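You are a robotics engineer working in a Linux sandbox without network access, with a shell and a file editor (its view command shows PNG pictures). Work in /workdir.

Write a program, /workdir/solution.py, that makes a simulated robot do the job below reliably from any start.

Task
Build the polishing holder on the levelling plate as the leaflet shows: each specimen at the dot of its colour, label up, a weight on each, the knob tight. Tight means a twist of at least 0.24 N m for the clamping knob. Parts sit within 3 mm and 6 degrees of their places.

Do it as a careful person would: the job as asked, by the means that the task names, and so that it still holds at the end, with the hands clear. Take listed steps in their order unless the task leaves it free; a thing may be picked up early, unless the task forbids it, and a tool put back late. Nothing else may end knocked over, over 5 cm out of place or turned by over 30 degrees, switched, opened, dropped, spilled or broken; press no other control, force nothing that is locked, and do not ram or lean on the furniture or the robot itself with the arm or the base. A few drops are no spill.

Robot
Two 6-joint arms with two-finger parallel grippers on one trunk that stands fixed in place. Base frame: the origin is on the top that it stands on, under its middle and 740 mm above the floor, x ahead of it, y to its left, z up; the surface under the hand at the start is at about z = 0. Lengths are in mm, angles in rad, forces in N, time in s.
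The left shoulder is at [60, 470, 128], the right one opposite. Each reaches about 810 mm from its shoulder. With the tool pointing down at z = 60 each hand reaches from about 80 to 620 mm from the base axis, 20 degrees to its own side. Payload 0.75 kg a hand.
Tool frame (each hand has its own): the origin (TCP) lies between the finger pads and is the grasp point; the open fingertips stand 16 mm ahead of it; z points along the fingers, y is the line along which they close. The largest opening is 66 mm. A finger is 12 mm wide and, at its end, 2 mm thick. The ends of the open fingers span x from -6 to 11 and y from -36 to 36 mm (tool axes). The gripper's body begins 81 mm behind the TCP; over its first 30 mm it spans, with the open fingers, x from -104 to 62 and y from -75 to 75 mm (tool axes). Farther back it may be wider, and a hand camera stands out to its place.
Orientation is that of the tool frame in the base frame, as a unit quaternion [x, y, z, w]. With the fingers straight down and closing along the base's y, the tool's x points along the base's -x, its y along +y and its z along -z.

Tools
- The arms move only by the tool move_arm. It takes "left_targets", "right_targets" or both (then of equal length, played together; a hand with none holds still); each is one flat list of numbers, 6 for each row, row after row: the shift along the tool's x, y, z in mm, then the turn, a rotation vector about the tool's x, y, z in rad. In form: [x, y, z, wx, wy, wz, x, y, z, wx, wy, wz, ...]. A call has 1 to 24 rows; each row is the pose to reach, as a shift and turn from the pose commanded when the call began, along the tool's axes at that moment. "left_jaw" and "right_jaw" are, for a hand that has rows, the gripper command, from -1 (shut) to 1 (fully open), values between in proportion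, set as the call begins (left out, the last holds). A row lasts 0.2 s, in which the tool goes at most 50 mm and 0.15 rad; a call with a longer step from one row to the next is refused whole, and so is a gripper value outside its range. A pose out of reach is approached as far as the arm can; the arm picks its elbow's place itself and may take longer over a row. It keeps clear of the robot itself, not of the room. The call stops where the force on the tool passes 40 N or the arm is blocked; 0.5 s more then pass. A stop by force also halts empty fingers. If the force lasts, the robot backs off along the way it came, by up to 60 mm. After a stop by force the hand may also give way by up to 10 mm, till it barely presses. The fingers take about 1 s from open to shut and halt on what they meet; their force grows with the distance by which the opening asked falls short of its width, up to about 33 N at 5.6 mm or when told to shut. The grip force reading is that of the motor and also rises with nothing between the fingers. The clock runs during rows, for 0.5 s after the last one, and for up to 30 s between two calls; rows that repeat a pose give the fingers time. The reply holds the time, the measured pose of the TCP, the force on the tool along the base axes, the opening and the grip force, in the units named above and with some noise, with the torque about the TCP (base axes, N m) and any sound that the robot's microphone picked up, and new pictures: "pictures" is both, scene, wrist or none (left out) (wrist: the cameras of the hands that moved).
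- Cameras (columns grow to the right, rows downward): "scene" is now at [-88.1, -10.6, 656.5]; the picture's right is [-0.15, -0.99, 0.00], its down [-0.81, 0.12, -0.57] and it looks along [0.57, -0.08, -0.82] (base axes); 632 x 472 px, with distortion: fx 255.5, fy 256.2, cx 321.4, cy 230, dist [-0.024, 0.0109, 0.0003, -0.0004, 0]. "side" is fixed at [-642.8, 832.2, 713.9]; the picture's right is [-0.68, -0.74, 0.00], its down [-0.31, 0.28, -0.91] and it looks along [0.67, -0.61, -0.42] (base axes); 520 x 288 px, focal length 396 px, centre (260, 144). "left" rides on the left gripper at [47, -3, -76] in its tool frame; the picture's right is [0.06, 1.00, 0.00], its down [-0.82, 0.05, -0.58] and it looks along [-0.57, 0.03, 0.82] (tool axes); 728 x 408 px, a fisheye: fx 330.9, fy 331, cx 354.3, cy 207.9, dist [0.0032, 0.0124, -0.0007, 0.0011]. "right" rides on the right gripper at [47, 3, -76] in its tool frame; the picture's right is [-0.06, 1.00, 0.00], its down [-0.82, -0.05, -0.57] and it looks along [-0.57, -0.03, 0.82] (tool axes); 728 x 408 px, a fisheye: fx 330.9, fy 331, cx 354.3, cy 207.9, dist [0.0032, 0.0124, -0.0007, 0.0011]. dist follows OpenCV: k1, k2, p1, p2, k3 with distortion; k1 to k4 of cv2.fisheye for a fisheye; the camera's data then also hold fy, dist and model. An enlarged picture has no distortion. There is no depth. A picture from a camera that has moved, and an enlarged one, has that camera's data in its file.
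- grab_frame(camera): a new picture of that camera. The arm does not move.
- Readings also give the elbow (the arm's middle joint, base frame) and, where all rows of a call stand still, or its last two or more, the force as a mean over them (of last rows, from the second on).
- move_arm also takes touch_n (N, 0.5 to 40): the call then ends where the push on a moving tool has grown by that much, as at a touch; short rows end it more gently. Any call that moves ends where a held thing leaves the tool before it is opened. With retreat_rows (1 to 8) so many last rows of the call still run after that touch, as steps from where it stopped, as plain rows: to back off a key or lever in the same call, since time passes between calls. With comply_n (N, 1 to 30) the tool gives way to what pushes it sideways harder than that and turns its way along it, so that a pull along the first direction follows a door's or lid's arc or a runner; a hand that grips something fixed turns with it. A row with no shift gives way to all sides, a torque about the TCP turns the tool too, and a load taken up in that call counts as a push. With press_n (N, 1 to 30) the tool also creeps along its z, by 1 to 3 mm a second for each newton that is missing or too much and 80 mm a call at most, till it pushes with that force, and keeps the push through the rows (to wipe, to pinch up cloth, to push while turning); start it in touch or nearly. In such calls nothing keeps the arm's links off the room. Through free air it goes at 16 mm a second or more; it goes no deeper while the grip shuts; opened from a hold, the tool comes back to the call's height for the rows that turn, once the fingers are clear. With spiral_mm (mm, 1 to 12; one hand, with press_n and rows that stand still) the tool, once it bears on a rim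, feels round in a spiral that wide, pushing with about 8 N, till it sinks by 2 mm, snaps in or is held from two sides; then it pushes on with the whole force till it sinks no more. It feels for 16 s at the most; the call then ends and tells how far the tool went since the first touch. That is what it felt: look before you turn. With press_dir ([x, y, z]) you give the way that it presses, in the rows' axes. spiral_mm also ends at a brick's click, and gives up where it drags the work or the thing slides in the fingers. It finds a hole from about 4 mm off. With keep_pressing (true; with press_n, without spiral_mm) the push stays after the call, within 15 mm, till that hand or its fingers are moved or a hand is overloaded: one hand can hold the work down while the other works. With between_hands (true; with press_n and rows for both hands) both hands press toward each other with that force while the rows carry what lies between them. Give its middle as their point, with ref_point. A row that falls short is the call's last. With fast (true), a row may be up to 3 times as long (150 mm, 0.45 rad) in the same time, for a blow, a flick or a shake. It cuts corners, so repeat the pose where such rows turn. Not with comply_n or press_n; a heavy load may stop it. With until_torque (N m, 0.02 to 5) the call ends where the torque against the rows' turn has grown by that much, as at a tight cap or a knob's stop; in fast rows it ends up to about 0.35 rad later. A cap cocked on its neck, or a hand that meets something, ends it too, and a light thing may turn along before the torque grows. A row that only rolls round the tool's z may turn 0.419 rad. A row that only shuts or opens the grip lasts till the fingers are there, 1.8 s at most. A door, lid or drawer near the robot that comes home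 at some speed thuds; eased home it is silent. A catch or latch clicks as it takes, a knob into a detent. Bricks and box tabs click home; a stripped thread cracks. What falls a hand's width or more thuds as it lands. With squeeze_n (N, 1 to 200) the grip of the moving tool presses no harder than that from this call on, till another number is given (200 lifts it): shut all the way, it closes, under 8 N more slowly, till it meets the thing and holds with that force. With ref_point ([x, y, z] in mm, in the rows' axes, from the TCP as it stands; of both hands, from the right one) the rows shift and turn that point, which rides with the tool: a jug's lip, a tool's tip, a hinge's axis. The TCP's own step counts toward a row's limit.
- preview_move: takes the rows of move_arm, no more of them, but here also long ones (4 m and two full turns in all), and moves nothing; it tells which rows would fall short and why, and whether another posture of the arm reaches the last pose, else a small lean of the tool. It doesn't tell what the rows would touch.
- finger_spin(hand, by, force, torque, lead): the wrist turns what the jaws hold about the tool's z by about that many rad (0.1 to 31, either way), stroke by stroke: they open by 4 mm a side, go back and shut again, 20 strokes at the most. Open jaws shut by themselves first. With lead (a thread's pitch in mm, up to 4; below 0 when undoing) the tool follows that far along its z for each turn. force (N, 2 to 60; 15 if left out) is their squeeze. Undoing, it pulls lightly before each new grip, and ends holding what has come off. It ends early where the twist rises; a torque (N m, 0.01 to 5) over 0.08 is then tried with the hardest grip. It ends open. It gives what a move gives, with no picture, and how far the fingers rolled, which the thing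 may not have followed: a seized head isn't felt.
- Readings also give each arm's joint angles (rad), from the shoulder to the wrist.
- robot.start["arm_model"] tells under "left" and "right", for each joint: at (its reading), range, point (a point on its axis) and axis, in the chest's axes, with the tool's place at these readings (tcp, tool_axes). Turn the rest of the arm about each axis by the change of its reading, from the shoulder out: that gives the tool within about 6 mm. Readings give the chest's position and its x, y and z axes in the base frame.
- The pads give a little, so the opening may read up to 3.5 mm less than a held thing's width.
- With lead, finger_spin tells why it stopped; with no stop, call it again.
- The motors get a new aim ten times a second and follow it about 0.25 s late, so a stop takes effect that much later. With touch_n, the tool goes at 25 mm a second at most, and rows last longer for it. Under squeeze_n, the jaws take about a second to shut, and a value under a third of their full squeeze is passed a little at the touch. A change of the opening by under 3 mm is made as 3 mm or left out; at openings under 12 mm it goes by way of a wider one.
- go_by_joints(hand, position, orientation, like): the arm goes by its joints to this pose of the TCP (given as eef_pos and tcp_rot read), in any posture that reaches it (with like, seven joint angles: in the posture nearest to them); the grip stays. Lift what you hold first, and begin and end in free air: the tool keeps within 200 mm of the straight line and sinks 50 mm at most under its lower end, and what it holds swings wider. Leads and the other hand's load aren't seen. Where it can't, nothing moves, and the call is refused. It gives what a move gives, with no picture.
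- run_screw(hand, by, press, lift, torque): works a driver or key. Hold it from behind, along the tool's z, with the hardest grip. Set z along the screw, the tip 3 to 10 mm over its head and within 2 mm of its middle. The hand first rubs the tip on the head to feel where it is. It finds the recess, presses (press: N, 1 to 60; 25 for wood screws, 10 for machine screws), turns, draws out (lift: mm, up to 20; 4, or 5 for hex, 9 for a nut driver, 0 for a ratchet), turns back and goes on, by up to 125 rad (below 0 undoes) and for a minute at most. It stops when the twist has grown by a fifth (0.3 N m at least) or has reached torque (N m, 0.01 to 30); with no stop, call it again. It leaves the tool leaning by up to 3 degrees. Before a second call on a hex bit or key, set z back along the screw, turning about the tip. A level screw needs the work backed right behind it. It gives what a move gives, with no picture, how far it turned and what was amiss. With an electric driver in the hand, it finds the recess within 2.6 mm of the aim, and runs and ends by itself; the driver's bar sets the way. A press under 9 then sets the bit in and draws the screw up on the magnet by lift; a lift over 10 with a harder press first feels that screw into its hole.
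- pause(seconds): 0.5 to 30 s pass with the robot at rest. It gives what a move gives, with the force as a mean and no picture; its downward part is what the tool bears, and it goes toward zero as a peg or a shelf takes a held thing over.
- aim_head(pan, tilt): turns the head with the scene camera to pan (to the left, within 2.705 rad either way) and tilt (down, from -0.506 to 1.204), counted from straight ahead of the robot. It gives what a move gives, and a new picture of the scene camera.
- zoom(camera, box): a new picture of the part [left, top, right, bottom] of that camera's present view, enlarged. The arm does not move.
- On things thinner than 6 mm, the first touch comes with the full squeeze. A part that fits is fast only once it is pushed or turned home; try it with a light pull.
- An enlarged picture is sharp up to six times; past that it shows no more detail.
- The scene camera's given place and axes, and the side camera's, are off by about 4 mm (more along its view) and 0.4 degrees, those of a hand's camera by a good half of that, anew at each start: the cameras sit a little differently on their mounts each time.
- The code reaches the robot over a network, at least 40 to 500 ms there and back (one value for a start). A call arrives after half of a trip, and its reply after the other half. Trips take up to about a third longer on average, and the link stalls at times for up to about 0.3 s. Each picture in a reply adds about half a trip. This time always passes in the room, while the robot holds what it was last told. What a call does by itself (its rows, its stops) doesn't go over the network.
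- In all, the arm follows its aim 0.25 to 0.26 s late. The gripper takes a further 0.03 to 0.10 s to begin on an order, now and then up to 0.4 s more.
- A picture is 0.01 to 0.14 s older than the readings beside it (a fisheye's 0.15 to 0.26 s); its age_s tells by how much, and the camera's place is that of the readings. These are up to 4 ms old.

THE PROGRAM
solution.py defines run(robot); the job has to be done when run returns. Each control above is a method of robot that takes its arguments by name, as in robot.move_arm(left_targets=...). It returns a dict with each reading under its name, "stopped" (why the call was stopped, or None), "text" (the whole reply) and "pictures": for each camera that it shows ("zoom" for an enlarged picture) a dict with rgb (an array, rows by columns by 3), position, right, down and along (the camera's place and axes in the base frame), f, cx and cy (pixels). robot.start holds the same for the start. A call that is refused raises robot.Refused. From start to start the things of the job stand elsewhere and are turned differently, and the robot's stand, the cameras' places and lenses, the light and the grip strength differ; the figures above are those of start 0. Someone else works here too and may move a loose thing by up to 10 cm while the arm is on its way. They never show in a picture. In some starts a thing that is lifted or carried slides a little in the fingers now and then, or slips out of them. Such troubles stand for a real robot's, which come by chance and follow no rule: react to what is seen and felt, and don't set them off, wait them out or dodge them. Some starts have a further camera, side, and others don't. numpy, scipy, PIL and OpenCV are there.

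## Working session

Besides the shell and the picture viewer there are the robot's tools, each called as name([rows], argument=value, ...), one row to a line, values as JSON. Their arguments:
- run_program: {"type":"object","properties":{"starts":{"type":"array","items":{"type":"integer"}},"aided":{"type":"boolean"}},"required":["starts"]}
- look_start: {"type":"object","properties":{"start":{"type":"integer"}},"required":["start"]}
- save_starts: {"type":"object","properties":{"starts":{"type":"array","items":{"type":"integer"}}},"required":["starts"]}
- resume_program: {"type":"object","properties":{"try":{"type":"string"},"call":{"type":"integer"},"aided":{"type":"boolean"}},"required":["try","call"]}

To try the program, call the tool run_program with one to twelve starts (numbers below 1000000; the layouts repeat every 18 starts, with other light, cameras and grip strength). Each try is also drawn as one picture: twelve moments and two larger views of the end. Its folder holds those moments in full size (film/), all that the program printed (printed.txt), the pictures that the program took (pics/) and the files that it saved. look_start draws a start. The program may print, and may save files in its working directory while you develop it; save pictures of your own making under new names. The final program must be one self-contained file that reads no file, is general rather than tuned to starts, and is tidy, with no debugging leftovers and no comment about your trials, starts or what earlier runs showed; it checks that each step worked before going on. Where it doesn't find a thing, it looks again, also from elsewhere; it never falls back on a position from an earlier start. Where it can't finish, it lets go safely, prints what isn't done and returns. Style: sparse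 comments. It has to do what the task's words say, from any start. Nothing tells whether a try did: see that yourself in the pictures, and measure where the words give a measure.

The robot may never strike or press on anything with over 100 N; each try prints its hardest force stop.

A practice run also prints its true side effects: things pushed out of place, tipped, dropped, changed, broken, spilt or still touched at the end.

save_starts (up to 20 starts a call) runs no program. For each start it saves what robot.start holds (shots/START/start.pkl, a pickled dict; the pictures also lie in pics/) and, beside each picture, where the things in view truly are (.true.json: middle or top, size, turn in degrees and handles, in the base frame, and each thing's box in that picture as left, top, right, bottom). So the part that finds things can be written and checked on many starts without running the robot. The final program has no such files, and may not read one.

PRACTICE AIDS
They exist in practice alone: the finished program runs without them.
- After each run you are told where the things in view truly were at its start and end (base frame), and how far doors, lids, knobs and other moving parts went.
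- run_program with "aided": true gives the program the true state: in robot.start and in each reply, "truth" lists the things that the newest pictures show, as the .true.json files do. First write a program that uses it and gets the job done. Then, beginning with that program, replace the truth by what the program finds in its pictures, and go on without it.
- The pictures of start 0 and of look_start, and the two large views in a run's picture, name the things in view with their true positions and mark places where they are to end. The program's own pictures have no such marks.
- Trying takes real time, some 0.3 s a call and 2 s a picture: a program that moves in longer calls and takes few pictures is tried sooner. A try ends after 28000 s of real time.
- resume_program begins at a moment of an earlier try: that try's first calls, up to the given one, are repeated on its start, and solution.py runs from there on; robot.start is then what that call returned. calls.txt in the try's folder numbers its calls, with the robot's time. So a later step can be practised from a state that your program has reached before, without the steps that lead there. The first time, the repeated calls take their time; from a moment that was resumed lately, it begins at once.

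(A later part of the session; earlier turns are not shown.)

View /workdir/v/a.png

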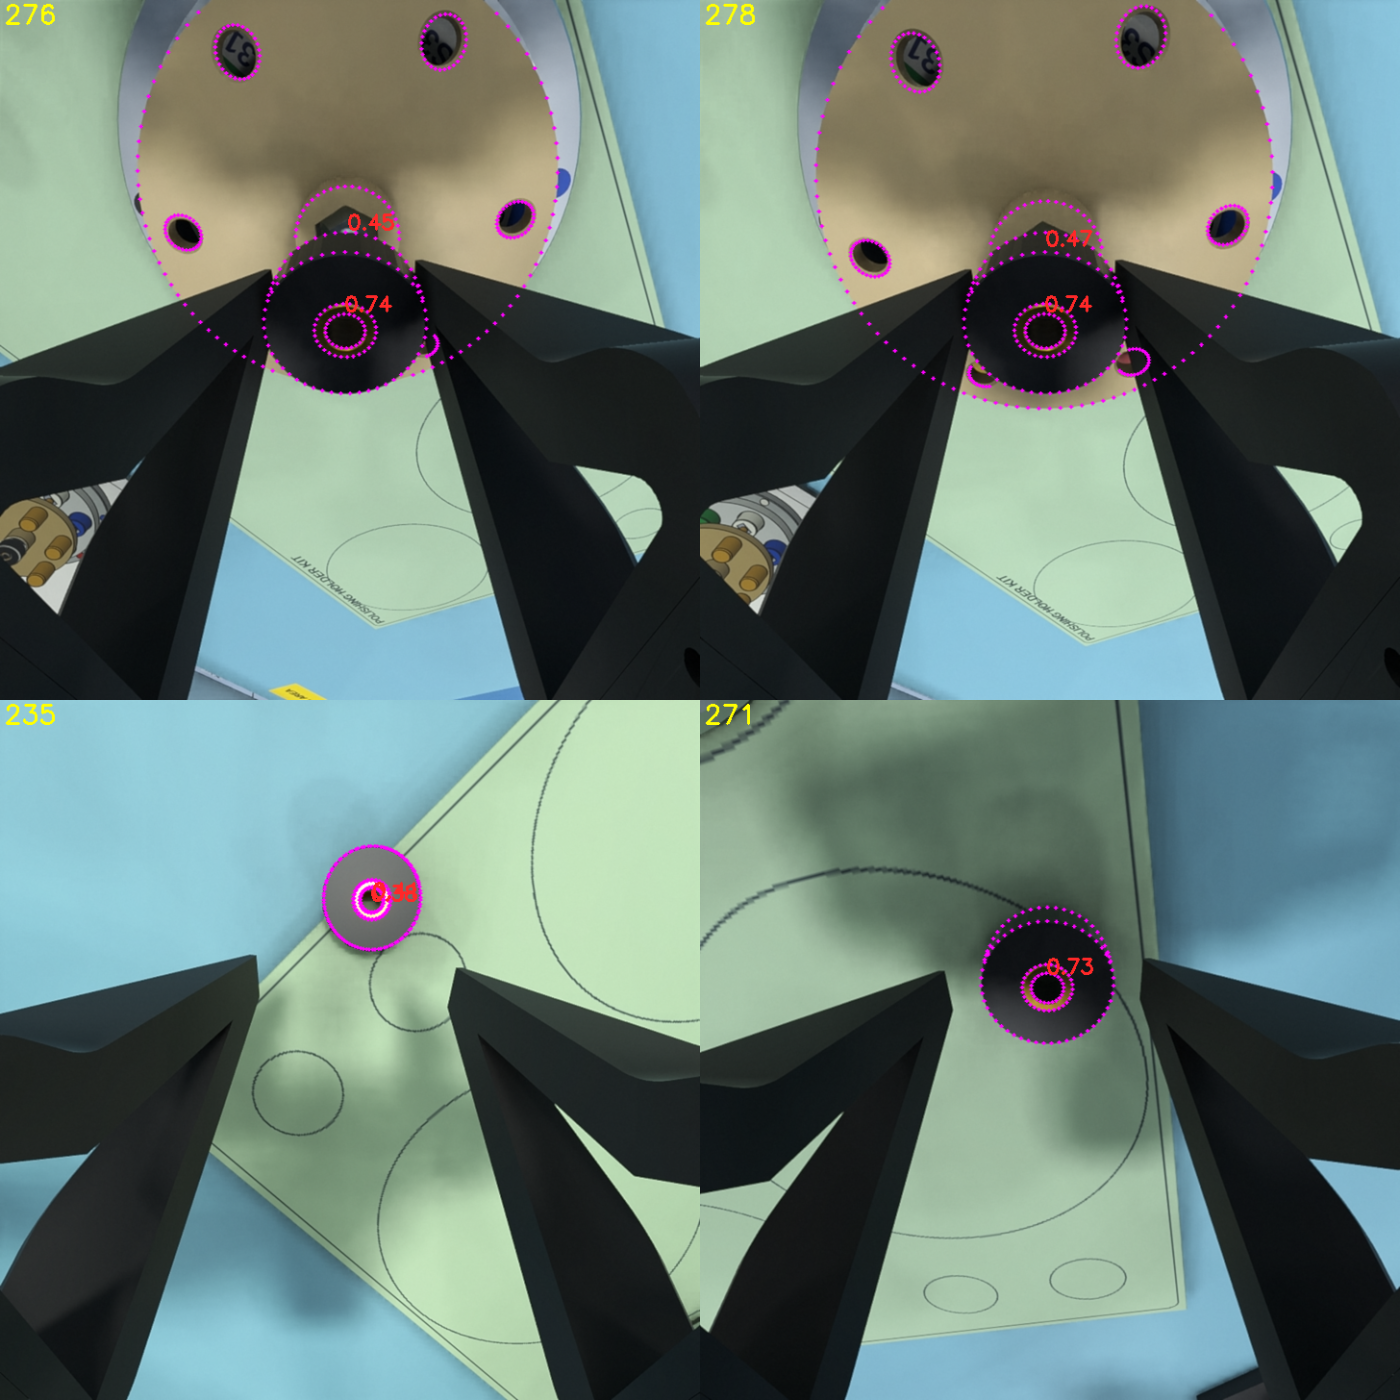

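```bash
cd /workdir && wc -l src/*.py && cat src/a_base.py src/b_shape.py
```

```text
   99 src/a_base.py
  148 src/b_shape.py
  264 src/c_view.py
  182 src/d_arm.py
  255 src/e_bench.py
  125 src/f_plan.py
  288 src/g_hand.py
  153 src/h_job.py
   35 src/z_trace.py
 1549 total
"""Builds the polishing holder: disc, specimens, ring, guide disc, knob, weights."""
import cv2
import numpy as np
from numpy.linalg import inv, norm
from scipy.optimize import linear_sum_assignment
from scipy.spatial.transform import Rotation

UP = np.array([0.0, 0.0, 1.0])
SIXTHS = np.radians(60 * np.arange(6))


class Failed(Exception):
    """A step did not work out."""


# ---------------------------------------------------------------- geometry

def unit(v):
    return np.asarray(v, float) / max(norm(v), 1e-9)


def turn(vector):
    return cv2.Rodrigues(np.asarray(vector, float))[0]


def turn_vector(rotation):
    return Rotation.from_matrix(rotation).as_rotvec()


def about_y(angle):
    c, s = np.cos(angle), np.sin(angle)
    return np.array([[c, 0, s], [0, 1, 0], [-s, 0, c]])


def about_z(angle):
    c, s = np.cos(angle), np.sin(angle)
    return np.array([[c, -s, 0], [s, c, 0], [0, 0, 1]])


def frame(rotation=None, origin=(0, 0, 0)):
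    pose = np.eye(4)
    if rotation is not None:
        pose[:3, :3] = rotation
    pose[:3, 3] = origin
    return pose


def shifted(pose, shift):
    return frame(pose[:3, :3], pose[:3, 3] + shift)


def spun(pose, angle):
    return pose @ frame(about_z(angle))


def difference(pose, origin):
    return np.r_[pose[:3, 3] - origin[:3, 3], turn_vector(pose[:3, :3] @ origin[:3, :3].T)]


def advanced(pose, step):
    return frame(turn(step[3:]) @ pose[:3, :3], pose[:3, 3] + step[:3])


def apply(pose, points):
    return np.asarray(points, float) @ pose[:3, :3].T + pose[:3, 3]


def local_to(pose, points):
    return (points - pose[:3, 3]) @ pose[:3, :3]


def angle_between(a, b):
    return np.arctan2(norm(np.cross(a, b)), np.dot(a, b))


def swing(a, b):
    """The shortest turn that takes direction a to direction b."""
    axis = np.cross(a, b)
    if norm(axis) < 1e-9:
        axis = np.cross(a, [0.6, 0.8, 0.0])
    return turn(unit(axis) * angle_between(a, b))


def heading(pose):
    return np.arctan2(pose[1, 0], pose[0, 0])


def tilt(pose):
    return angle_between(pose[:3, 2], UP)


def wrap(angle, period=2 * np.pi):
    return (angle + period / 2) % period - period / 2


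def around(radius, angles, z=0.0):
    return np.stack([radius * np.cos(angles), radius * np.sin(angles), z + 0 * angles], -1)


# ---------------------------------------------------------------- shapes

def segment(start, end, fractions):
    """Points along a straight edge, with their tangents."""
    start, end = np.asarray(start, float), np.asarray(end, float)
    return start + np.outer(fractions, end - start), np.tile(unit(end - start), (len(fractions), 1))


def joined(pieces):
    return tuple(np.vstack(column) for column in zip(*pieces))


class Shape:
    """Upright cylinders (x, y, radius, bottom, top) and visible circles (x, y, radius, z)."""

    def __init__(self, solids, circles=(), flanks=()):
        self.solids = np.array(solids, float)
        self.circles, self.flanks = circles, flanks
        self.radius = (np.hypot(*self.solids[:, :2].T) + self.solids[:, 2]).max()
        self.size = np.hypot(self.radius, abs(self.solids[:, 3:]).max())
        self.bulk, self.level = UP * self.solids[0, 3:].mean(), self.solids[0, 4]
        self.skin, self.flesh = (
            np.vstack([around(radius - inset, np.arange(16) * np.pi / 8, z) + [x, y, 0]
                       for x, y, radius, bottom, top in solids for z in (bottom + inset, top - inset)])
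            for inset in (0, 2.5))

    def hides(self, points, eye, grow=0.0):
        hidden = np.zeros(len(points), bool)
        way = eye - points
        a = np.maximum((way[:, :2] ** 2).sum(1), 1e-9)
        rise = np.where(abs(way[:, 2]) < 1e-6, 1e-6, way[:, 2])
        for x, y, radius, bottom, top in self.solids:
            off = points[:, :2] - [x, y]
            b = (off * way[:, :2]).sum(1)
            room = b * b - a * ((off ** 2).sum(1) - (radius + grow) ** 2)
            root = np.sqrt(np.maximum(room, 0))
            t0, t1 = (bottom - grow - points[:, 2]) / rise, (top + grow - points[:, 2]) / rise
            enter = np.maximum(np.maximum((-b - root) / a, np.minimum(t0, t1)), 0)
            leave = np.minimum(np.minimum((-b + root) / a, np.maximum(t0, t1)), 1)
            hidden |= (room > 0) & (leave > enter)
        return hidden

    def outline(self, eye):
        """Points and tangents of the edges that are seen from eye."""
        pieces = []
        for x, y, radius, z in self.circles:
            angles = np.linspace(0, 2 * np.pi, int(12 * radius ** 0.5), endpoint=False)
            pieces.append((around(radius, angles, z) + [x, y, 0], around(1, angles + np.pi / 2)))
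        distance = np.hypot(eye[0], eye[1])
        for radius, bottom, top in self.flanks:
            for side in (-1, 1) if distance > 1.2 * radius else ():
                angle = np.arctan2(eye[1], eye[0]) + side * np.arccos(radius / distance)
                slope = np.sin(angle_between(eye, UP))
                count = int((top - bottom) * slope / 2) + 1
                pieces.append(segment(around(radius, angle, bottom), around(radius, angle, top),
                                      (np.arange(count) + 1) / (count + 1)))
        points, tangents = joined(pieces)
        seen = ~self.hides(points, eye, -0.3)
        return points[seen], tangents[seen]

    def distance(self, points):
        """From each point to the nearest solid; negative inside."""
        s = self.solids[:, None, :]
        across = np.hypot(points[:, 0] - s[..., 0], points[:, 1] - s[..., 1]) - s[..., 2]
        along = np.maximum(s[..., 3] - points[:, 2], points[:, 2] - s[..., 4])
        outside = np.hypot(np.maximum(across, 0), np.maximum(along, 0))
        return (outside + np.minimum(np.maximum(across, along), 0)).min(0)


class Block:
    def __init__(self, *sides):
        self.half = np.array(sides) / 2
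        self.radius, self.size, self.level = self.half[:2].min(), norm(self.half), self.half[2]
        self.skin = self.half * [(x, y, z) for z in (1, -1)
                                 for x, y in ((1, 1), (1, -1), (-1, -1), (-1, 1))]
        self.flesh = self.half * [(x, y, 1) for x in (-0.7, 0.7) for y in np.linspace(-0.95, 0.95, 20)]

    def hides(self, points, eye, grow=0.0):
        way = np.where(abs(eye - points) < 1e-6, 1e-6, eye - points)
        t0, t1 = (-self.half - grow - points) / way, (self.half + grow - points) / way
        return np.minimum(t0, t1).max(1).clip(min=0) < np.maximum(t0, t1).min(1).clip(max=1)

    def outline(self, eye):
        corners = self.skin[:4]
        return joined(segment(a, b, np.linspace(0.1, 0.9, int(8 + norm(a - b) / 8)))
                      for a, b in zip(corners, np.roll(corners, 1, 0)))

    def distance(self, points):
        beyond = abs(points) - self.half
        return norm(np.maximum(beyond, 0), axis=1) + np.minimum(beyond.max(1), 0)


class Gripper:
    """The gripper at one opening, in the tool frame: balls that wrap it, and its fingers' edges."""

    SECTIONS = [(16, -1.5, 8, 0, 2.5), (8, -4, 10, 0.5, 6), (0, -6.5, 11.5, 1, 9.5),
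                (-10, -10, 13.5, 2, 14), (-20, -14, 15.5, 3, 18), (-30, -19, 18, 3.5, 23),
                (-40, -23, 22, 4.5, 26.5), (-52, -28, 31, 5.5, 29), (-65, -21, 21, 6, 29)]
    BODY = ([(x, y, -90, 20) for x in (-10, 10) for y in range(-64, 65, 16)]
            + [(x, y, z, 20) for x, z in ((-35, -100), (-55, -128), (-80, -112), (-100, -112),
                                          (-105, -128), (20, -120)) for y in (-14, 14)]
            + [(48, 0, -82, 19)] + [(0, 0, z, 55) for z in (-170, -205)])
    radius = 40.0

    def __init__(self, width):
        self.sides = [(np.array([0, side * width / 2, 0]), np.array([1, side, 1])) for side in (-1, 1)]
        finger = np.array([(x, y, z) for z, x0, x1, y0, y1 in self.SECTIONS
                           for x in (x0, (x0 + x1) / 2, x1) for y in (y0, y1)])
        self.fingers = [base + finger * mirror for base, mirror in self.sides]
        self.points = np.vstack(self.fingers + [np.array(self.BODY)[:, :3]])
        self.margins = np.r_[np.tile((16 - finger[:, 2]) / 30, 2), np.array(self.BODY)[:, 3]]

    def outline(self, eye):
        edges = [((8.15, 3.05, 14.8), (15.2, 17.8, -20), np.linspace(0.04, 0.8, 24)),
                 ((-1.3, -0.1, 14.9), (-19.4, 4.5, -40), np.linspace(0.04, 0.6, 24)),
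                 ((8.15, -0.1, 14.8), (-1.3, -0.1, 14.9), np.linspace(0.25, 0.75, 8))]
        return joined(segment(base + mirror * a, base + mirror * b, fractions)
                      for base, mirror in self.sides for a, b, fractions in edges)


def centred(*circles):
    return [(0, 0, radius, z) for radius, z in circles]


def sixfold(at, radius, z):
    return [(x, y, radius, z) for x, y, _ in around(at, SIXTHS)]


def turned(solids, circles):
    """A shape from stacked cylinders (radius, bottom, top)."""
    return Shape([(0, 0) + solid for solid in solids], circles, solids)


# Sizes in mm. A loose part has its origin in its middle; the plate has it on its top face.
PITCH_RADIUS, DOT_RADIUS, PLATE_HEIGHT, MAT_HEIGHT = 56.0, 86.0, 20.0, 8.0
PLATE = Shape([(0, 0, 93, -12, 0), (0, 0, 10.4, 0, 57), (0, 0, 4, 57, 70)],
              centred((93, 0)) + sixfold(DOT_RADIUS, 6, 0))
DISC = Shape([(0, 0, 78, -12, -2), (0, 0, 16, -2, 12)],
             centred((78, -2), (16, 12)) + sixfold(PITCH_RADIUS, 17.5, -2))
GUIDE = Shape([(0, 0, 68, -11, -3), (0, 0, 16, -3, 11)],
              centred((68, -3), (16, 11)) + sixfold(PITCH_RADIUS, 6, -3.25))
SPECIMEN = turned([(16, -12, 12)], centred((16, 11.6), (16, -11.6)))
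RING = turned([(17, -6, 6)], centred((17, 5.4), (17, -5.4), (10.9, 6), (10.9, -6)))
KNOB = turned([(17, -3, 9), (10, -9, -3)], centred((16.8, 8.6), (16.8, -3), (6.4, 9), (4.1, 9), (10, -9)))
WEIGHT = turned([(12, -1, 23), (5, -23, -1)], centred((12, 21.5), (10.5, 23), (12, -1), (5, -22.5)))
RACK = Block(26, 184, 22)
```

```bash
cd /workdir && cat src/c_view.py src/d_arm.py
```

```text
# ---------------------------------------------------------------- pictures

# Ranges of hue, saturation and value, once the mat has been brought to MAT_COLOUR.
MAT_COLOUR = np.array([178.0, 205.0, 176.0])
COLOURS = {
    "red": ((340, 11), (0.45, 1), (0.12, 9)), "orange": ((11, 33), (0.4, 1), (0.15, 9)),
    "yellow": ((35, 78), (0.48, 1), (0.12, 9)), "tan": ((20, 68), (0.15, 0.48), (0.25, 9)),
    "green": ((110, 168), (0.42, 1), (0.12, 9)), "blue": ((212, 250), (0.45, 1), (0.15, 9)),
    "black": ((0, 360), (0, 0.6), (0, 0.3)), "white": ((0, 360), (0, 0.1), (0.42, 9)),
    "grey": ((185, 250), (0.1, 0.3), (0.25, 0.68)), "mat": ((85, 145), (0.09, 0.25), (0.45, 9)),
}


def camera_pose(picture):
    axes = np.array([picture["right"], picture["down"], picture["along"]], float).T
    return frame(Rotation.from_matrix(axes).as_matrix(), picture["position"])


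class View:
    """An enlarged picture with its camera's pose. doubt is the credit for a fit of the wrong colour."""

    def __init__(self, picture, pose, gain=1.0, doubt=0.15):
        self.rgb = np.ascontiguousarray(picture["rgb"], np.uint8)
        self.place(pose)
        self.f, self.centre = picture["f"], np.array([picture["cx"], picture["cy"]]) - 0.5
        self.height, self.width = self.rgb.shape[:2]
        self.tone = cv2.GaussianBlur(16 * np.sqrt(self.rgb.astype(np.float32) + 8), (0, 0), 1.0)
        self.free = np.ones(self.rgb.shape[:2], np.uint8)
        self.gain, self.doubt, self.responses, self.masks = gain, doubt, {}, {}

    def place(self, pose):
        self.pose, self.eye = pose, pose[:3, 3]

    def project(self, points):
        local = (np.asarray(points, float) - self.eye) @ self.pose[:3, :3]
        return local[..., :2] / np.maximum(local[..., 2:], 1.0) * self.f + self.centre

    def ray(self, pixels):
        flat = (np.asarray(pixels, float) - self.centre) / self.f
        return np.concatenate([flat, np.ones_like(flat[..., :1])], -1) @ self.pose[:3, :3].T

    def on_level(self, pixels, z):
        way = self.ray(pixels)
        return self.eye + way * (z - self.eye[2]) / way[..., 2:]

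    def scale(self, point):
        """Pixels to a millimetre at that point."""
        return self.f / max((point - self.eye) @ self.pose[:3, 2], 20.0)

    def shows(self, pixels):
        u, v = np.round(np.moveaxis(pixels, -1, 0)).astype(int)
        inside = (u >= 3) & (v >= 3) & (u < self.width - 3) & (v < self.height - 3)
        return inside & (self.free[v * inside, u * inside] > 0)

    def share(self, points):
        return self.shows(self.project(points)).mean()

    def unhidden(self, points, others, grow):
        seen = np.ones(len(points), bool)
        for shape, pose in others:
            seen &= ~shape.hides(local_to(pose, points), local_to(pose, self.eye), grow)
        return seen

    def sample(self, image, pixels):
        grid = np.atleast_2d(pixels).astype(np.float32).reshape(len(pixels), -1, 2)
        values = cv2.remap(image, grid, None, cv2.INTER_LINEAR, borderMode=cv2.BORDER_REPLICATE)
        return values.reshape(pixels.shape[:-1] + image.shape[2:])

    def blank(self, mask, corners):
        """Clears a mask where a convex body shows."""
        hull = cv2.convexHull(np.clip(self.project(corners), -9000, 9000).astype(np.int32))
        cv2.fillConvexPoly(mask, hull, 0)
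        cv2.polylines(mask, [hull], True, 0, 5)

    def cover(self, centres, radii):
        """Leaves out what some balls hide."""
        for centre, radius in zip(centres, radii):
            if (centre - self.eye) @ self.pose[:3, 2] > radius + 20:
                u, v = np.clip(self.project(centre), -9000, 9000)
                cv2.circle(self.free, (int(u), int(v)), int(radius * self.scale(centre)), 0, -1)

    def labelled(self, pose):
        """Whether a specimen's upper face has print on it."""
        grid = np.mgrid[-7:7.1:0.7, -7:7.1:0.7, 12:13].reshape(3, -1).T
        values = np.log(self.sample(self.rgb, self.project(apply(pose, grid))) + 15.0)
        return np.ptp(np.percentile(values, [5, 95], axis=0), axis=0).max() > 0.35

    def typical(self, points):
        """The median colour at those of the points that are in view."""
        pixels = self.project(points)
        pixels = pixels[self.shows(pixels)]
        return np.median(self.sample(self.rgb, pixels), 0) + 1.0 if len(pixels) else np.ones(3)

    def mask(self, colour):
        if colour not in self.masks:
            even = cv2.blur(self.rgb, (3, 3)) * self.gain / 255
            hue, saturation, value = cv2.split(cv2.cvtColor(even.astype(np.float32), cv2.COLOR_RGB2HSV))
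            (h0, h1), (s0, s1), (v0, v1) = COLOURS[colour]
            inside = (hue >= h0) & (hue <= h1) if h0 < h1 else (hue >= h0) | (hue <= h1)
            inside &= (saturation >= s0) & (saturation <= s1) & (value >= v0) & (value <= v1)
            self.masks[colour] = inside.astype(np.uint8)
        return self.masks[colour]

    def patches(self, colour, stroke):
        """The outlines of the patches of a colour, largest first, without thin strokes."""
        pen = np.ones((max(int(stroke), 2),) * 2, np.uint8)
        mask = cv2.morphologyEx(self.mask(colour) & self.free, cv2.MORPH_OPEN, pen)
        outlines = cv2.findContours(mask, cv2.RETR_EXTERNAL, cv2.CHAIN_APPROX_NONE)[0]
        return sorted(outlines, key=cv2.contourArea, reverse=True)

    def fill(self, points, colour):
        """The share of the points in view that show the colour."""
        pixels = self.project(points)
        pixels = pixels[self.shows(pixels)]
        return self.sample(self.mask(colour), pixels).mean() if len(pixels) > 5 else 0.0

    def contour(self, shape, pose, others=()):
        """The shape's visible edge points, their pixels and their normals in the picture."""
        points, tangents = shape.outline(local_to(pose, self.eye))
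        points, tangents = apply(pose, points), tangents @ pose[:3, :3].T
        pixels = self.project(points)
        seen = self.shows(pixels) & self.unhidden(points, others, 1.0)
        along = self.project(points + 0.1 * tangents) - pixels
        along /= np.maximum(norm(along, axis=1, keepdims=True), 1e-9)
        return points[seen], pixels[seen], (along[:, ::-1] * [1, -1])[seen]

    def edges(self, pixels, normals, reach):
        """For each pixel, the offset and strength of the likeliest edge along its normal."""
        step = max(0.5, reach / 16)
        gap = max(1, int(round(0.9 / step)))
        offsets = np.arange(-np.ceil(reach / step) - gap - 1, np.ceil(reach / step) + gap + 2) * step
        line = pixels[:, None] + offsets[:, None] * normals[:, None]
        along = (normals[:, ::-1] * [1, -1])[:, None]
        rows = [self.sample(self.tone, line + k * along) for k in (-2.5, 0, 2.5)]
        profile = sum(rows) / 3
        slope = norm(profile[:, 2 * gap:] - profile[:, :-2 * gap], axis=2)
        slant = norm(rows[2] - rows[0], axis=2)[:, gap:-gap]
        offsets = offsets[gap + 1:-gap - 1]
        before, here, after = slope[:, :-2], slope[:, 1:-1], slope[:, 2:]
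        peak = (here >= before) & (here >= after) & (here > 0.7 * slant[:, 1:-1])
        merit = peak * np.sqrt(here) * np.exp(-0.8 * (offsets / reach) ** 2)
        k = merit.argmax(1)
        a, b, c, good = (m[np.arange(len(k)), k] for m in (before, here, after, peak))
        fine = np.clip(0.5 * (a - c) / np.minimum(a - 2 * b + c, -1e-6), -0.5, 0.5)
        return offsets[k] + step * fine, b * good

    def shrunk(self, image, shrink):
        padded = np.pad(image.astype(np.float32), [(0, shrink)] * 2 + [(0, 0)] * (image.ndim - 2), "edge")
        return cv2.resize(padded, None, fx=1 / shrink, fy=1 / shrink, interpolation=cv2.INTER_AREA)

    def response(self, shrink):
        """How well an edge of each of eight directions shows, on a coarser grid."""
        if shrink not in self.responses:
            small = self.shrunk(self.tone, shrink)
            gx, gy = (cv2.Sobel(small, cv2.CV_32F, *d) / 4 for d in ((1, 0), (0, 1)))
            xx, xy, yy = (gx * gx).sum(2), (gx * gy).sum(2), (gy * gy).sum(2)
            maps = []
            for angle in np.arange(8) * np.pi / 8:
                c, s = np.cos(angle), np.sin(angle)
                across = np.maximum(c * c * xx + 2 * c * s * xy + s * s * yy, 0)
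                net = np.sqrt(across) - 1.5 * np.sqrt(np.maximum(xx + yy - across, 0)) - 2
                net = np.maximum(net, 0).astype(np.float32)
                maps.append(cv2.GaussianBlur(net / (net + 10), (0, 0), 0.8))
            self.responses[shrink] = maps
        return self.responses[shrink]


def mat_gain(view, plate):
    """The factors that undo the camera's colour cast, from the mat around the plate."""
    return MAT_COLOUR / view.typical(apply(plate, around(105, np.linspace(0, 6.2, 90), -12)))


class Fit:
    """A pose, with the share of the outline that the picture bears out."""

    def __init__(self, pose, support=0.0):
        self.pose, self.support = pose, support


def refine(view, shape, pose, reach, slack, others=()):
    """Moves the pose till the outline lies on the picture's edges.

    reach is how far off the outline may be (mm); slack is how far the pose may stray from the
    given one, in place (mm), tilt and heading (rad).
    """
    prior, stiffness = pose, 1 / np.repeat(slack, (3, 2, 1)) ** 2
    scale = view.scale(pose[:3, 3])
    finest = max(2.0, 0.5 * scale)
    for span in np.geomspace(max(reach * scale, finest), finest, 5).tolist() + [finest] * 2:
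        points, pixels, normals = view.contour(shape, pose, others)
        if len(points) < 12:
            return Fit(pose)
        offsets, strengths = view.edges(pixels, normals, span)
        trust = strengths ** 2 / (strengths ** 2 + 25)
        local = (points - view.eye) @ view.pose[:3, :3]
        pull = np.c_[normals, -(normals * local[:, :2]).sum(1) / local[:, 2]]
        pull = (pull * view.f / local[:, 2:]) @ view.pose[:3, :3].T
        jacobian = np.c_[pull, np.cross(points - pose[:3, 3], pull)]
        stray = difference(pose, prior)
        step = np.zeros(6)
        for softness in np.array([1.0, 0.5, 0.3, 0.2, 0.2]) * span:
            weights = trust / (1 + ((offsets - jacobian @ step) / softness) ** 2) ** 2 / span ** 2
            lhs = (jacobian.T * weights) @ jacobian + np.diag(stiffness)
            step = np.linalg.solve(lhs, jacobian.T @ (weights * offsets) - stiffness * stray)
        pose = advanced(pose, step)
    close = np.exp(-((offsets - jacobian @ step) / (0.5 * finest)) ** 2)
    whole = len(view.contour(shape, pose)[0]) if others else 0
    return Fit(pose, float(trust @ close / np.sqrt(len(points) * max(whole, len(points)))))


def slide(view, shape, guesses, reach, others=(), colour=None, keep=3):
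    """Slides each guess across the picture; returns those that then match it best."""
    scale = view.scale(guesses[0][:3, 3])
    shrink = max(1, int(round(scale * max(0.7, shape.radius / 70))))
    half = int(np.ceil(reach * scale / shrink))
    layers = view.response(shrink) + ([view.shrunk(view.mask(colour), shrink)] if colour else [])
    layers = [np.pad(layer, half + 1) for layer in layers]
    rows, columns = np.mgrid[-half:half + 1, -half:half + 1]
    nearness = 1 - 0.15 * (rows ** 2 + columns ** 2) / half ** 2

    def average(which, pixels):
        cells = np.round((pixels + 0.5) / shrink - 0.5).astype(int) + 1
        return sum(layers[k][v:v + 2 * half + 1, u:u + 2 * half + 1]
                   for k, (u, v) in zip(which, cells)) / max(len(cells), 1)

    found = []
    for pose in guesses:
        _, pixels, normals = view.contour(shape, pose, others)
        if len(pixels) < 12:
            continue
        directions = np.round(np.arctan2(normals[:, 1], normals[:, 0]) * 8 / np.pi).astype(int) % 8
        total = average(directions, pixels) * nearness * len(pixels) ** 0.3
        if colour:
            flesh = apply(pose, shape.flesh[::2])
            flesh = view.project(flesh[view.unhidden(flesh, others, -1)])
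            total = total * (view.doubt + average([8] * len(flesh), flesh[view.shows(flesh)]))
        v, u = np.unravel_index(total.argmax(), total.shape)
        middle = pose[:3, 3]
        old = view.ray(view.project(middle))
        new = view.ray(view.project(middle) + shrink * np.array([u - half, v - half]))
        found.append((total.max(), shifted(pose, (new - old) * norm(middle - view.eye) / norm(old))))
    return [pose for _, pose in sorted(found, key=lambda f: -f[0])[:keep]]


def match(view, shape, guesses, reach, slack, others=(), colour=None):
    """The best fit near any of the guesses."""
    fits = [refine(view, shape, guess, max(2.0, shape.radius / 25), slack, others)
            for guess in slide(view, shape, guesses, reach, others, colour, 3 + len(guesses) // 12)]
    for fit in fits if colour else ():
        flesh = apply(fit.pose, shape.flesh)
        fit.support *= min(1.0, view.doubt + view.fill(flesh[view.unhidden(flesh, others, -1)], colour))
    return max(fits, key=lambda fit: fit.support, default=Fit(guesses[0]))


def locate(view, shape, pose, reach, slack, others=(), colour=None, spins=(0.0,)):
    """Finds a shape that is within about reach (mm) of the given pose."""
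    way = unit(pose[:3, 3] - view.eye)
    stride = norm(pose[:3, 3] - view.eye) * max(0.02, 0.7 / shape.radius)
    count = int(min(reach, 1.5 * slack[0]) / stride + 0.5)
    guesses = [shifted(spun(pose, spin), way * stride * k)
               for k in range(-count, count + 1) for spin in spins]
    return match(view, shape, guesses, reach, slack, others, colour)


# ---------------------------------------------------------------- arms

JOINTS = [0, 1, 3, 4, 5, 6]
OPENING = 66.0


class Chain:
    """The kinematics of one arm: waist, shoulder, elbow and a ball wrist."""

    def __init__(self, model, chest):
        at, point = np.array(model["at"])[JOINTS], np.array(model["point"])[JOINTS]
        self.start, self.limits = at, np.array(model["range"])[JOINTS]
        self.sense = np.sign(model["axis"][0][2])
        self.shoulder = point[1] + np.round(chest, 0)
        upper = about_z(-self.sense * at[0]) @ (point[2] - point[1])
        self.upper, self.bend = norm(upper), np.arctan2(upper[0], upper[2]) - at[1]
        self.fore, self.hand = norm(point[4] - point[2]), norm(model["tcp"] - point[4])

    def pose(self, q):
        waist = about_z(self.sense * q[0])
        fore = waist @ about_y(q[1] + q[2])
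        tool = fore @ about_z(self.sense * q[3]) @ about_y(q[4]) @ about_z(self.sense * q[5])
        elbow = self.shoulder + self.upper * (waist @ about_y(q[1] + self.bend))[:, 2]
        return frame(tool, elbow + self.fore * fore[:, 2] + self.hand * tool[:, 2])

    def joints(self, pose):
        """The angles for a pose, with the elbow up; out of reach, the elbow comes out straight."""
        x, y, z = pose[:3, 3] - self.hand * pose[:3, 2] - self.shoulder
        waist, out = np.arctan2(y, x), np.hypot(x, y)
        cosine = (out ** 2 + z ** 2 - self.upper ** 2 - self.fore ** 2) / (2 * self.upper * self.fore)
        fold = np.arccos(np.clip(cosine, -1, 1))
        lean = np.arctan2(out, z) - np.arctan2(self.fore * np.sin(fold),
                                               self.upper + self.fore * np.cos(fold))
        wrist = (about_z(waist) @ about_y(lean + fold)).T @ pose[:3, :3]
        return np.array([self.sense * waist, lean - self.bend, fold + self.bend,
                         self.sense * np.arctan2(wrist[1, 2], wrist[0, 2]),
                         np.arccos(np.clip(wrist[2, 2], -1, 1)),
                         self.sense * np.arctan2(wrist[2, 1], -wrist[2, 0])])

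    def links(self, q):
        """Points along the upper arm and the forearm."""
        tool = self.pose(q)
        elbow = self.shoulder + self.upper * (about_z(self.sense * q[0]) @ about_y(q[1] + self.bend))[:, 2]
        wrist = tool[:3, 3] - self.hand * tool[:3, 2]
        return np.vstack([np.linspace(self.shoulder, elbow, 8), np.linspace(elbow, wrist, 8)])

    def jacobian(self, q):
        here = self.pose(q)
        return np.array([difference(self.pose(q + step), here) for step in 1e-5 * np.eye(6)]).T / 1e-5

    def friction(self, q):
        """The usual lag of each joint (rad); the shoulder's grows with the weight that it bears."""
        out = norm((self.pose(q)[:3, 3] - self.shoulder)[:2])
        return np.array([2.2, 2.5 + 0.0235 * out, 7.5, 2.0, 2.5, 1.8]) / 1000

    def room(self, q):
        """How far (rad) the joints are from their ends and from a straight elbow or wrist."""
        ends = np.minimum(q - self.limits[:, 0], self.limits[:, 1] - q).min()
        return min(ends, q[2] - self.bend - 0.3, q[4] - 0.2, 2.2 - abs(q[3]))


class Arm:
    """One arm. Its poses are true ones: the readings, corrected by what its camera has seen."""

    def __init__(self, link, side):
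        start = link.robot.start
        self.link, self.side = link, side
        self.chain = Chain(start["arm_model"][side], start["chest position"])
        self.take_reading(start)
        self.command = self.chain.pose(self.read)
        self.mount = inv(self.command) @ camera_pose(start["pictures"][side])
        self.error = np.zeros(9)
        self.doubt = np.diag(np.square([0.02, 0.02, 0.02, 0.04, 0.04, 0.04, 4, 4, 2]))
        self.drag = Drag()
        link.arms.append(self)

    def pose_at(self, read):
        return shifted(self.chain.pose(read + self.error[:6]), self.error[6:])

    @property
    def pose(self):
        return self.pose_at(self.read)

    def joints(self, pose):
        return self.chain.joints(shifted(pose, -self.error[6:])) - self.error[:6]

    def correct(self, true_pose):
        """Takes in a sighted pose of the tool (a Kalman step on joint and base offsets)."""
        self.doubt += np.diag(np.square([0.002, 0.003, 0.003, 0.002, 0.003, 0.002, 0.7, 0.7, 0.7]))
        noise = np.diag(np.square([0.2, 0.2, 0.2, 0.002, 0.002, 0.002]))
        before = self.error
        for _ in range(3):
            slope = np.c_[self.chain.jacobian(self.read + self.error[:6]), np.eye(6)[:, :3]]
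            gain = self.doubt @ slope.T @ inv(slope @ self.doubt @ slope.T + noise)
            miss = difference(true_pose, self.pose) + slope @ (self.error - before)
            self.error = before + gain @ miss
        self.doubt -= gain @ slope @ self.doubt

    def take_reading(self, reply):
        """The joint readings are coarse; the position reading sharpens them."""
        q = np.array(reply[self.side + "_joint angles"])[JOINTS]
        rest = reply[self.side + "_eef_pos"] - self.chain.pose(q)[:3, 3]
        self.read = q + np.linalg.pinv(self.chain.jacobian(q)[:3], rcond=0.05) @ rest
        self.width = reply[self.side + "_width"]

    def send(self, commands, **options):
        """Plays commanded poses as rows."""
        poses = []
        for pose in commands:
            last = poses[-1] if poses else self.command
            step = difference(pose, last)
            count = int(max(norm(step[:3]) / 48, norm(step[3:]) / 0.145)) + 1
            poses += [advanced(last, step * k / count) for k in range(1, count + 1)]
        for first in range(0, len(poses), 24):
            part = [inv(self.command) @ pose for pose in poses[first:first + 24]]
            rows = [float(v) for p in part for v in np.r_[p[:3, 3], turn_vector(p[:3, :3])]]
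            reply = self.link.call("move_arm", **{self.side + "_targets": rows}, **options)
            self.command = self.command @ part[-1]
            if reply["stopped"] or "out of reach" in reply["text"]:
                self.restart()
                raise Failed(f"the {self.side} arm stopped: {reply['stopped'] or 'out of reach'}")

    def restart(self):
        """After a stop the robot goes on from where the hand is."""
        self.command = self.chain.pose(self.read)
        self.drag.forget()

    def follow(self, path, free=True, **options):
        """Goes through joint angles, leading each joint by its drag."""
        before, path = self.read, np.array(path)
        push, commands = np.zeros(6), []
        for q, step in zip(path, np.diff(np.vstack([before, path]), axis=0)):
            push = np.where(abs(step) > 0.0007 / np.sqrt(len(path)), np.sign(step), push)
            slope = push * self.chain.friction(q)
            commands.append(q + self.drag.lead(slope))
        self.send([self.chain.pose(q) for q in commands + commands[-1:]], **options)
        trace("follow", self.side, self.pose_at(path[-1]), self.pose, self.drag.state.copy())
        if free:
            self.drag.learn(slope, path[-1] - self.read, self.read - before)


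class Drag:
    """Learns how far each soft joint trails its command: a sag plus a multiple of its friction."""

    NOISE = np.array([1, 3, 4, 1.5, 3, 1.5]) / 1000

    def __init__(self):
        self.state = np.tile([0.0, 1.0], (6, 1))
        self.doubt = np.tile(np.diag([0.01 ** 2, 0.25 ** 2]), (6, 1, 1))

    def forget(self):
        self.doubt[:, 0, 0] += 0.01 ** 2

    def lead(self, friction):
        return self.state[:, 0] + self.state[:, 1] * friction

    def learn(self, friction, short, moved):
        self.doubt += np.diag([0.0006 ** 2 + (0.01 * min(norm(moved), 1)) ** 2, 0.03 ** 2])
        for j in np.flatnonzero(friction):
            if abs(moved[j]) > 0.001 or short[j] * np.sign(friction[j]) > 0.0007:
                slope = np.array([1, friction[j]])
                gain = self.doubt[j] @ slope / (slope @ self.doubt[j] @ slope + self.NOISE[j] ** 2)
                self.state[j] += gain * np.clip(short[j], -0.03, 0.03)
                self.doubt[j] -= np.outer(gain, slope @ self.doubt[j])
        self.state[:, 1] = np.clip(self.state[:, 1], 0.3, 2.5)


class Link:
    """The way to the robot; it hands each reply's readings to the arms."""

    def __init__(self, robot):
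        self.robot, self.arms = robot, []

    def call(self, name, **arguments):
        reply = getattr(self.robot, name)(**arguments)
        if "left_eef_pos" in reply:
            for arm in self.arms:
                arm.take_reading(reply)
        trace("call", name, arguments, reply)
        return reply
```

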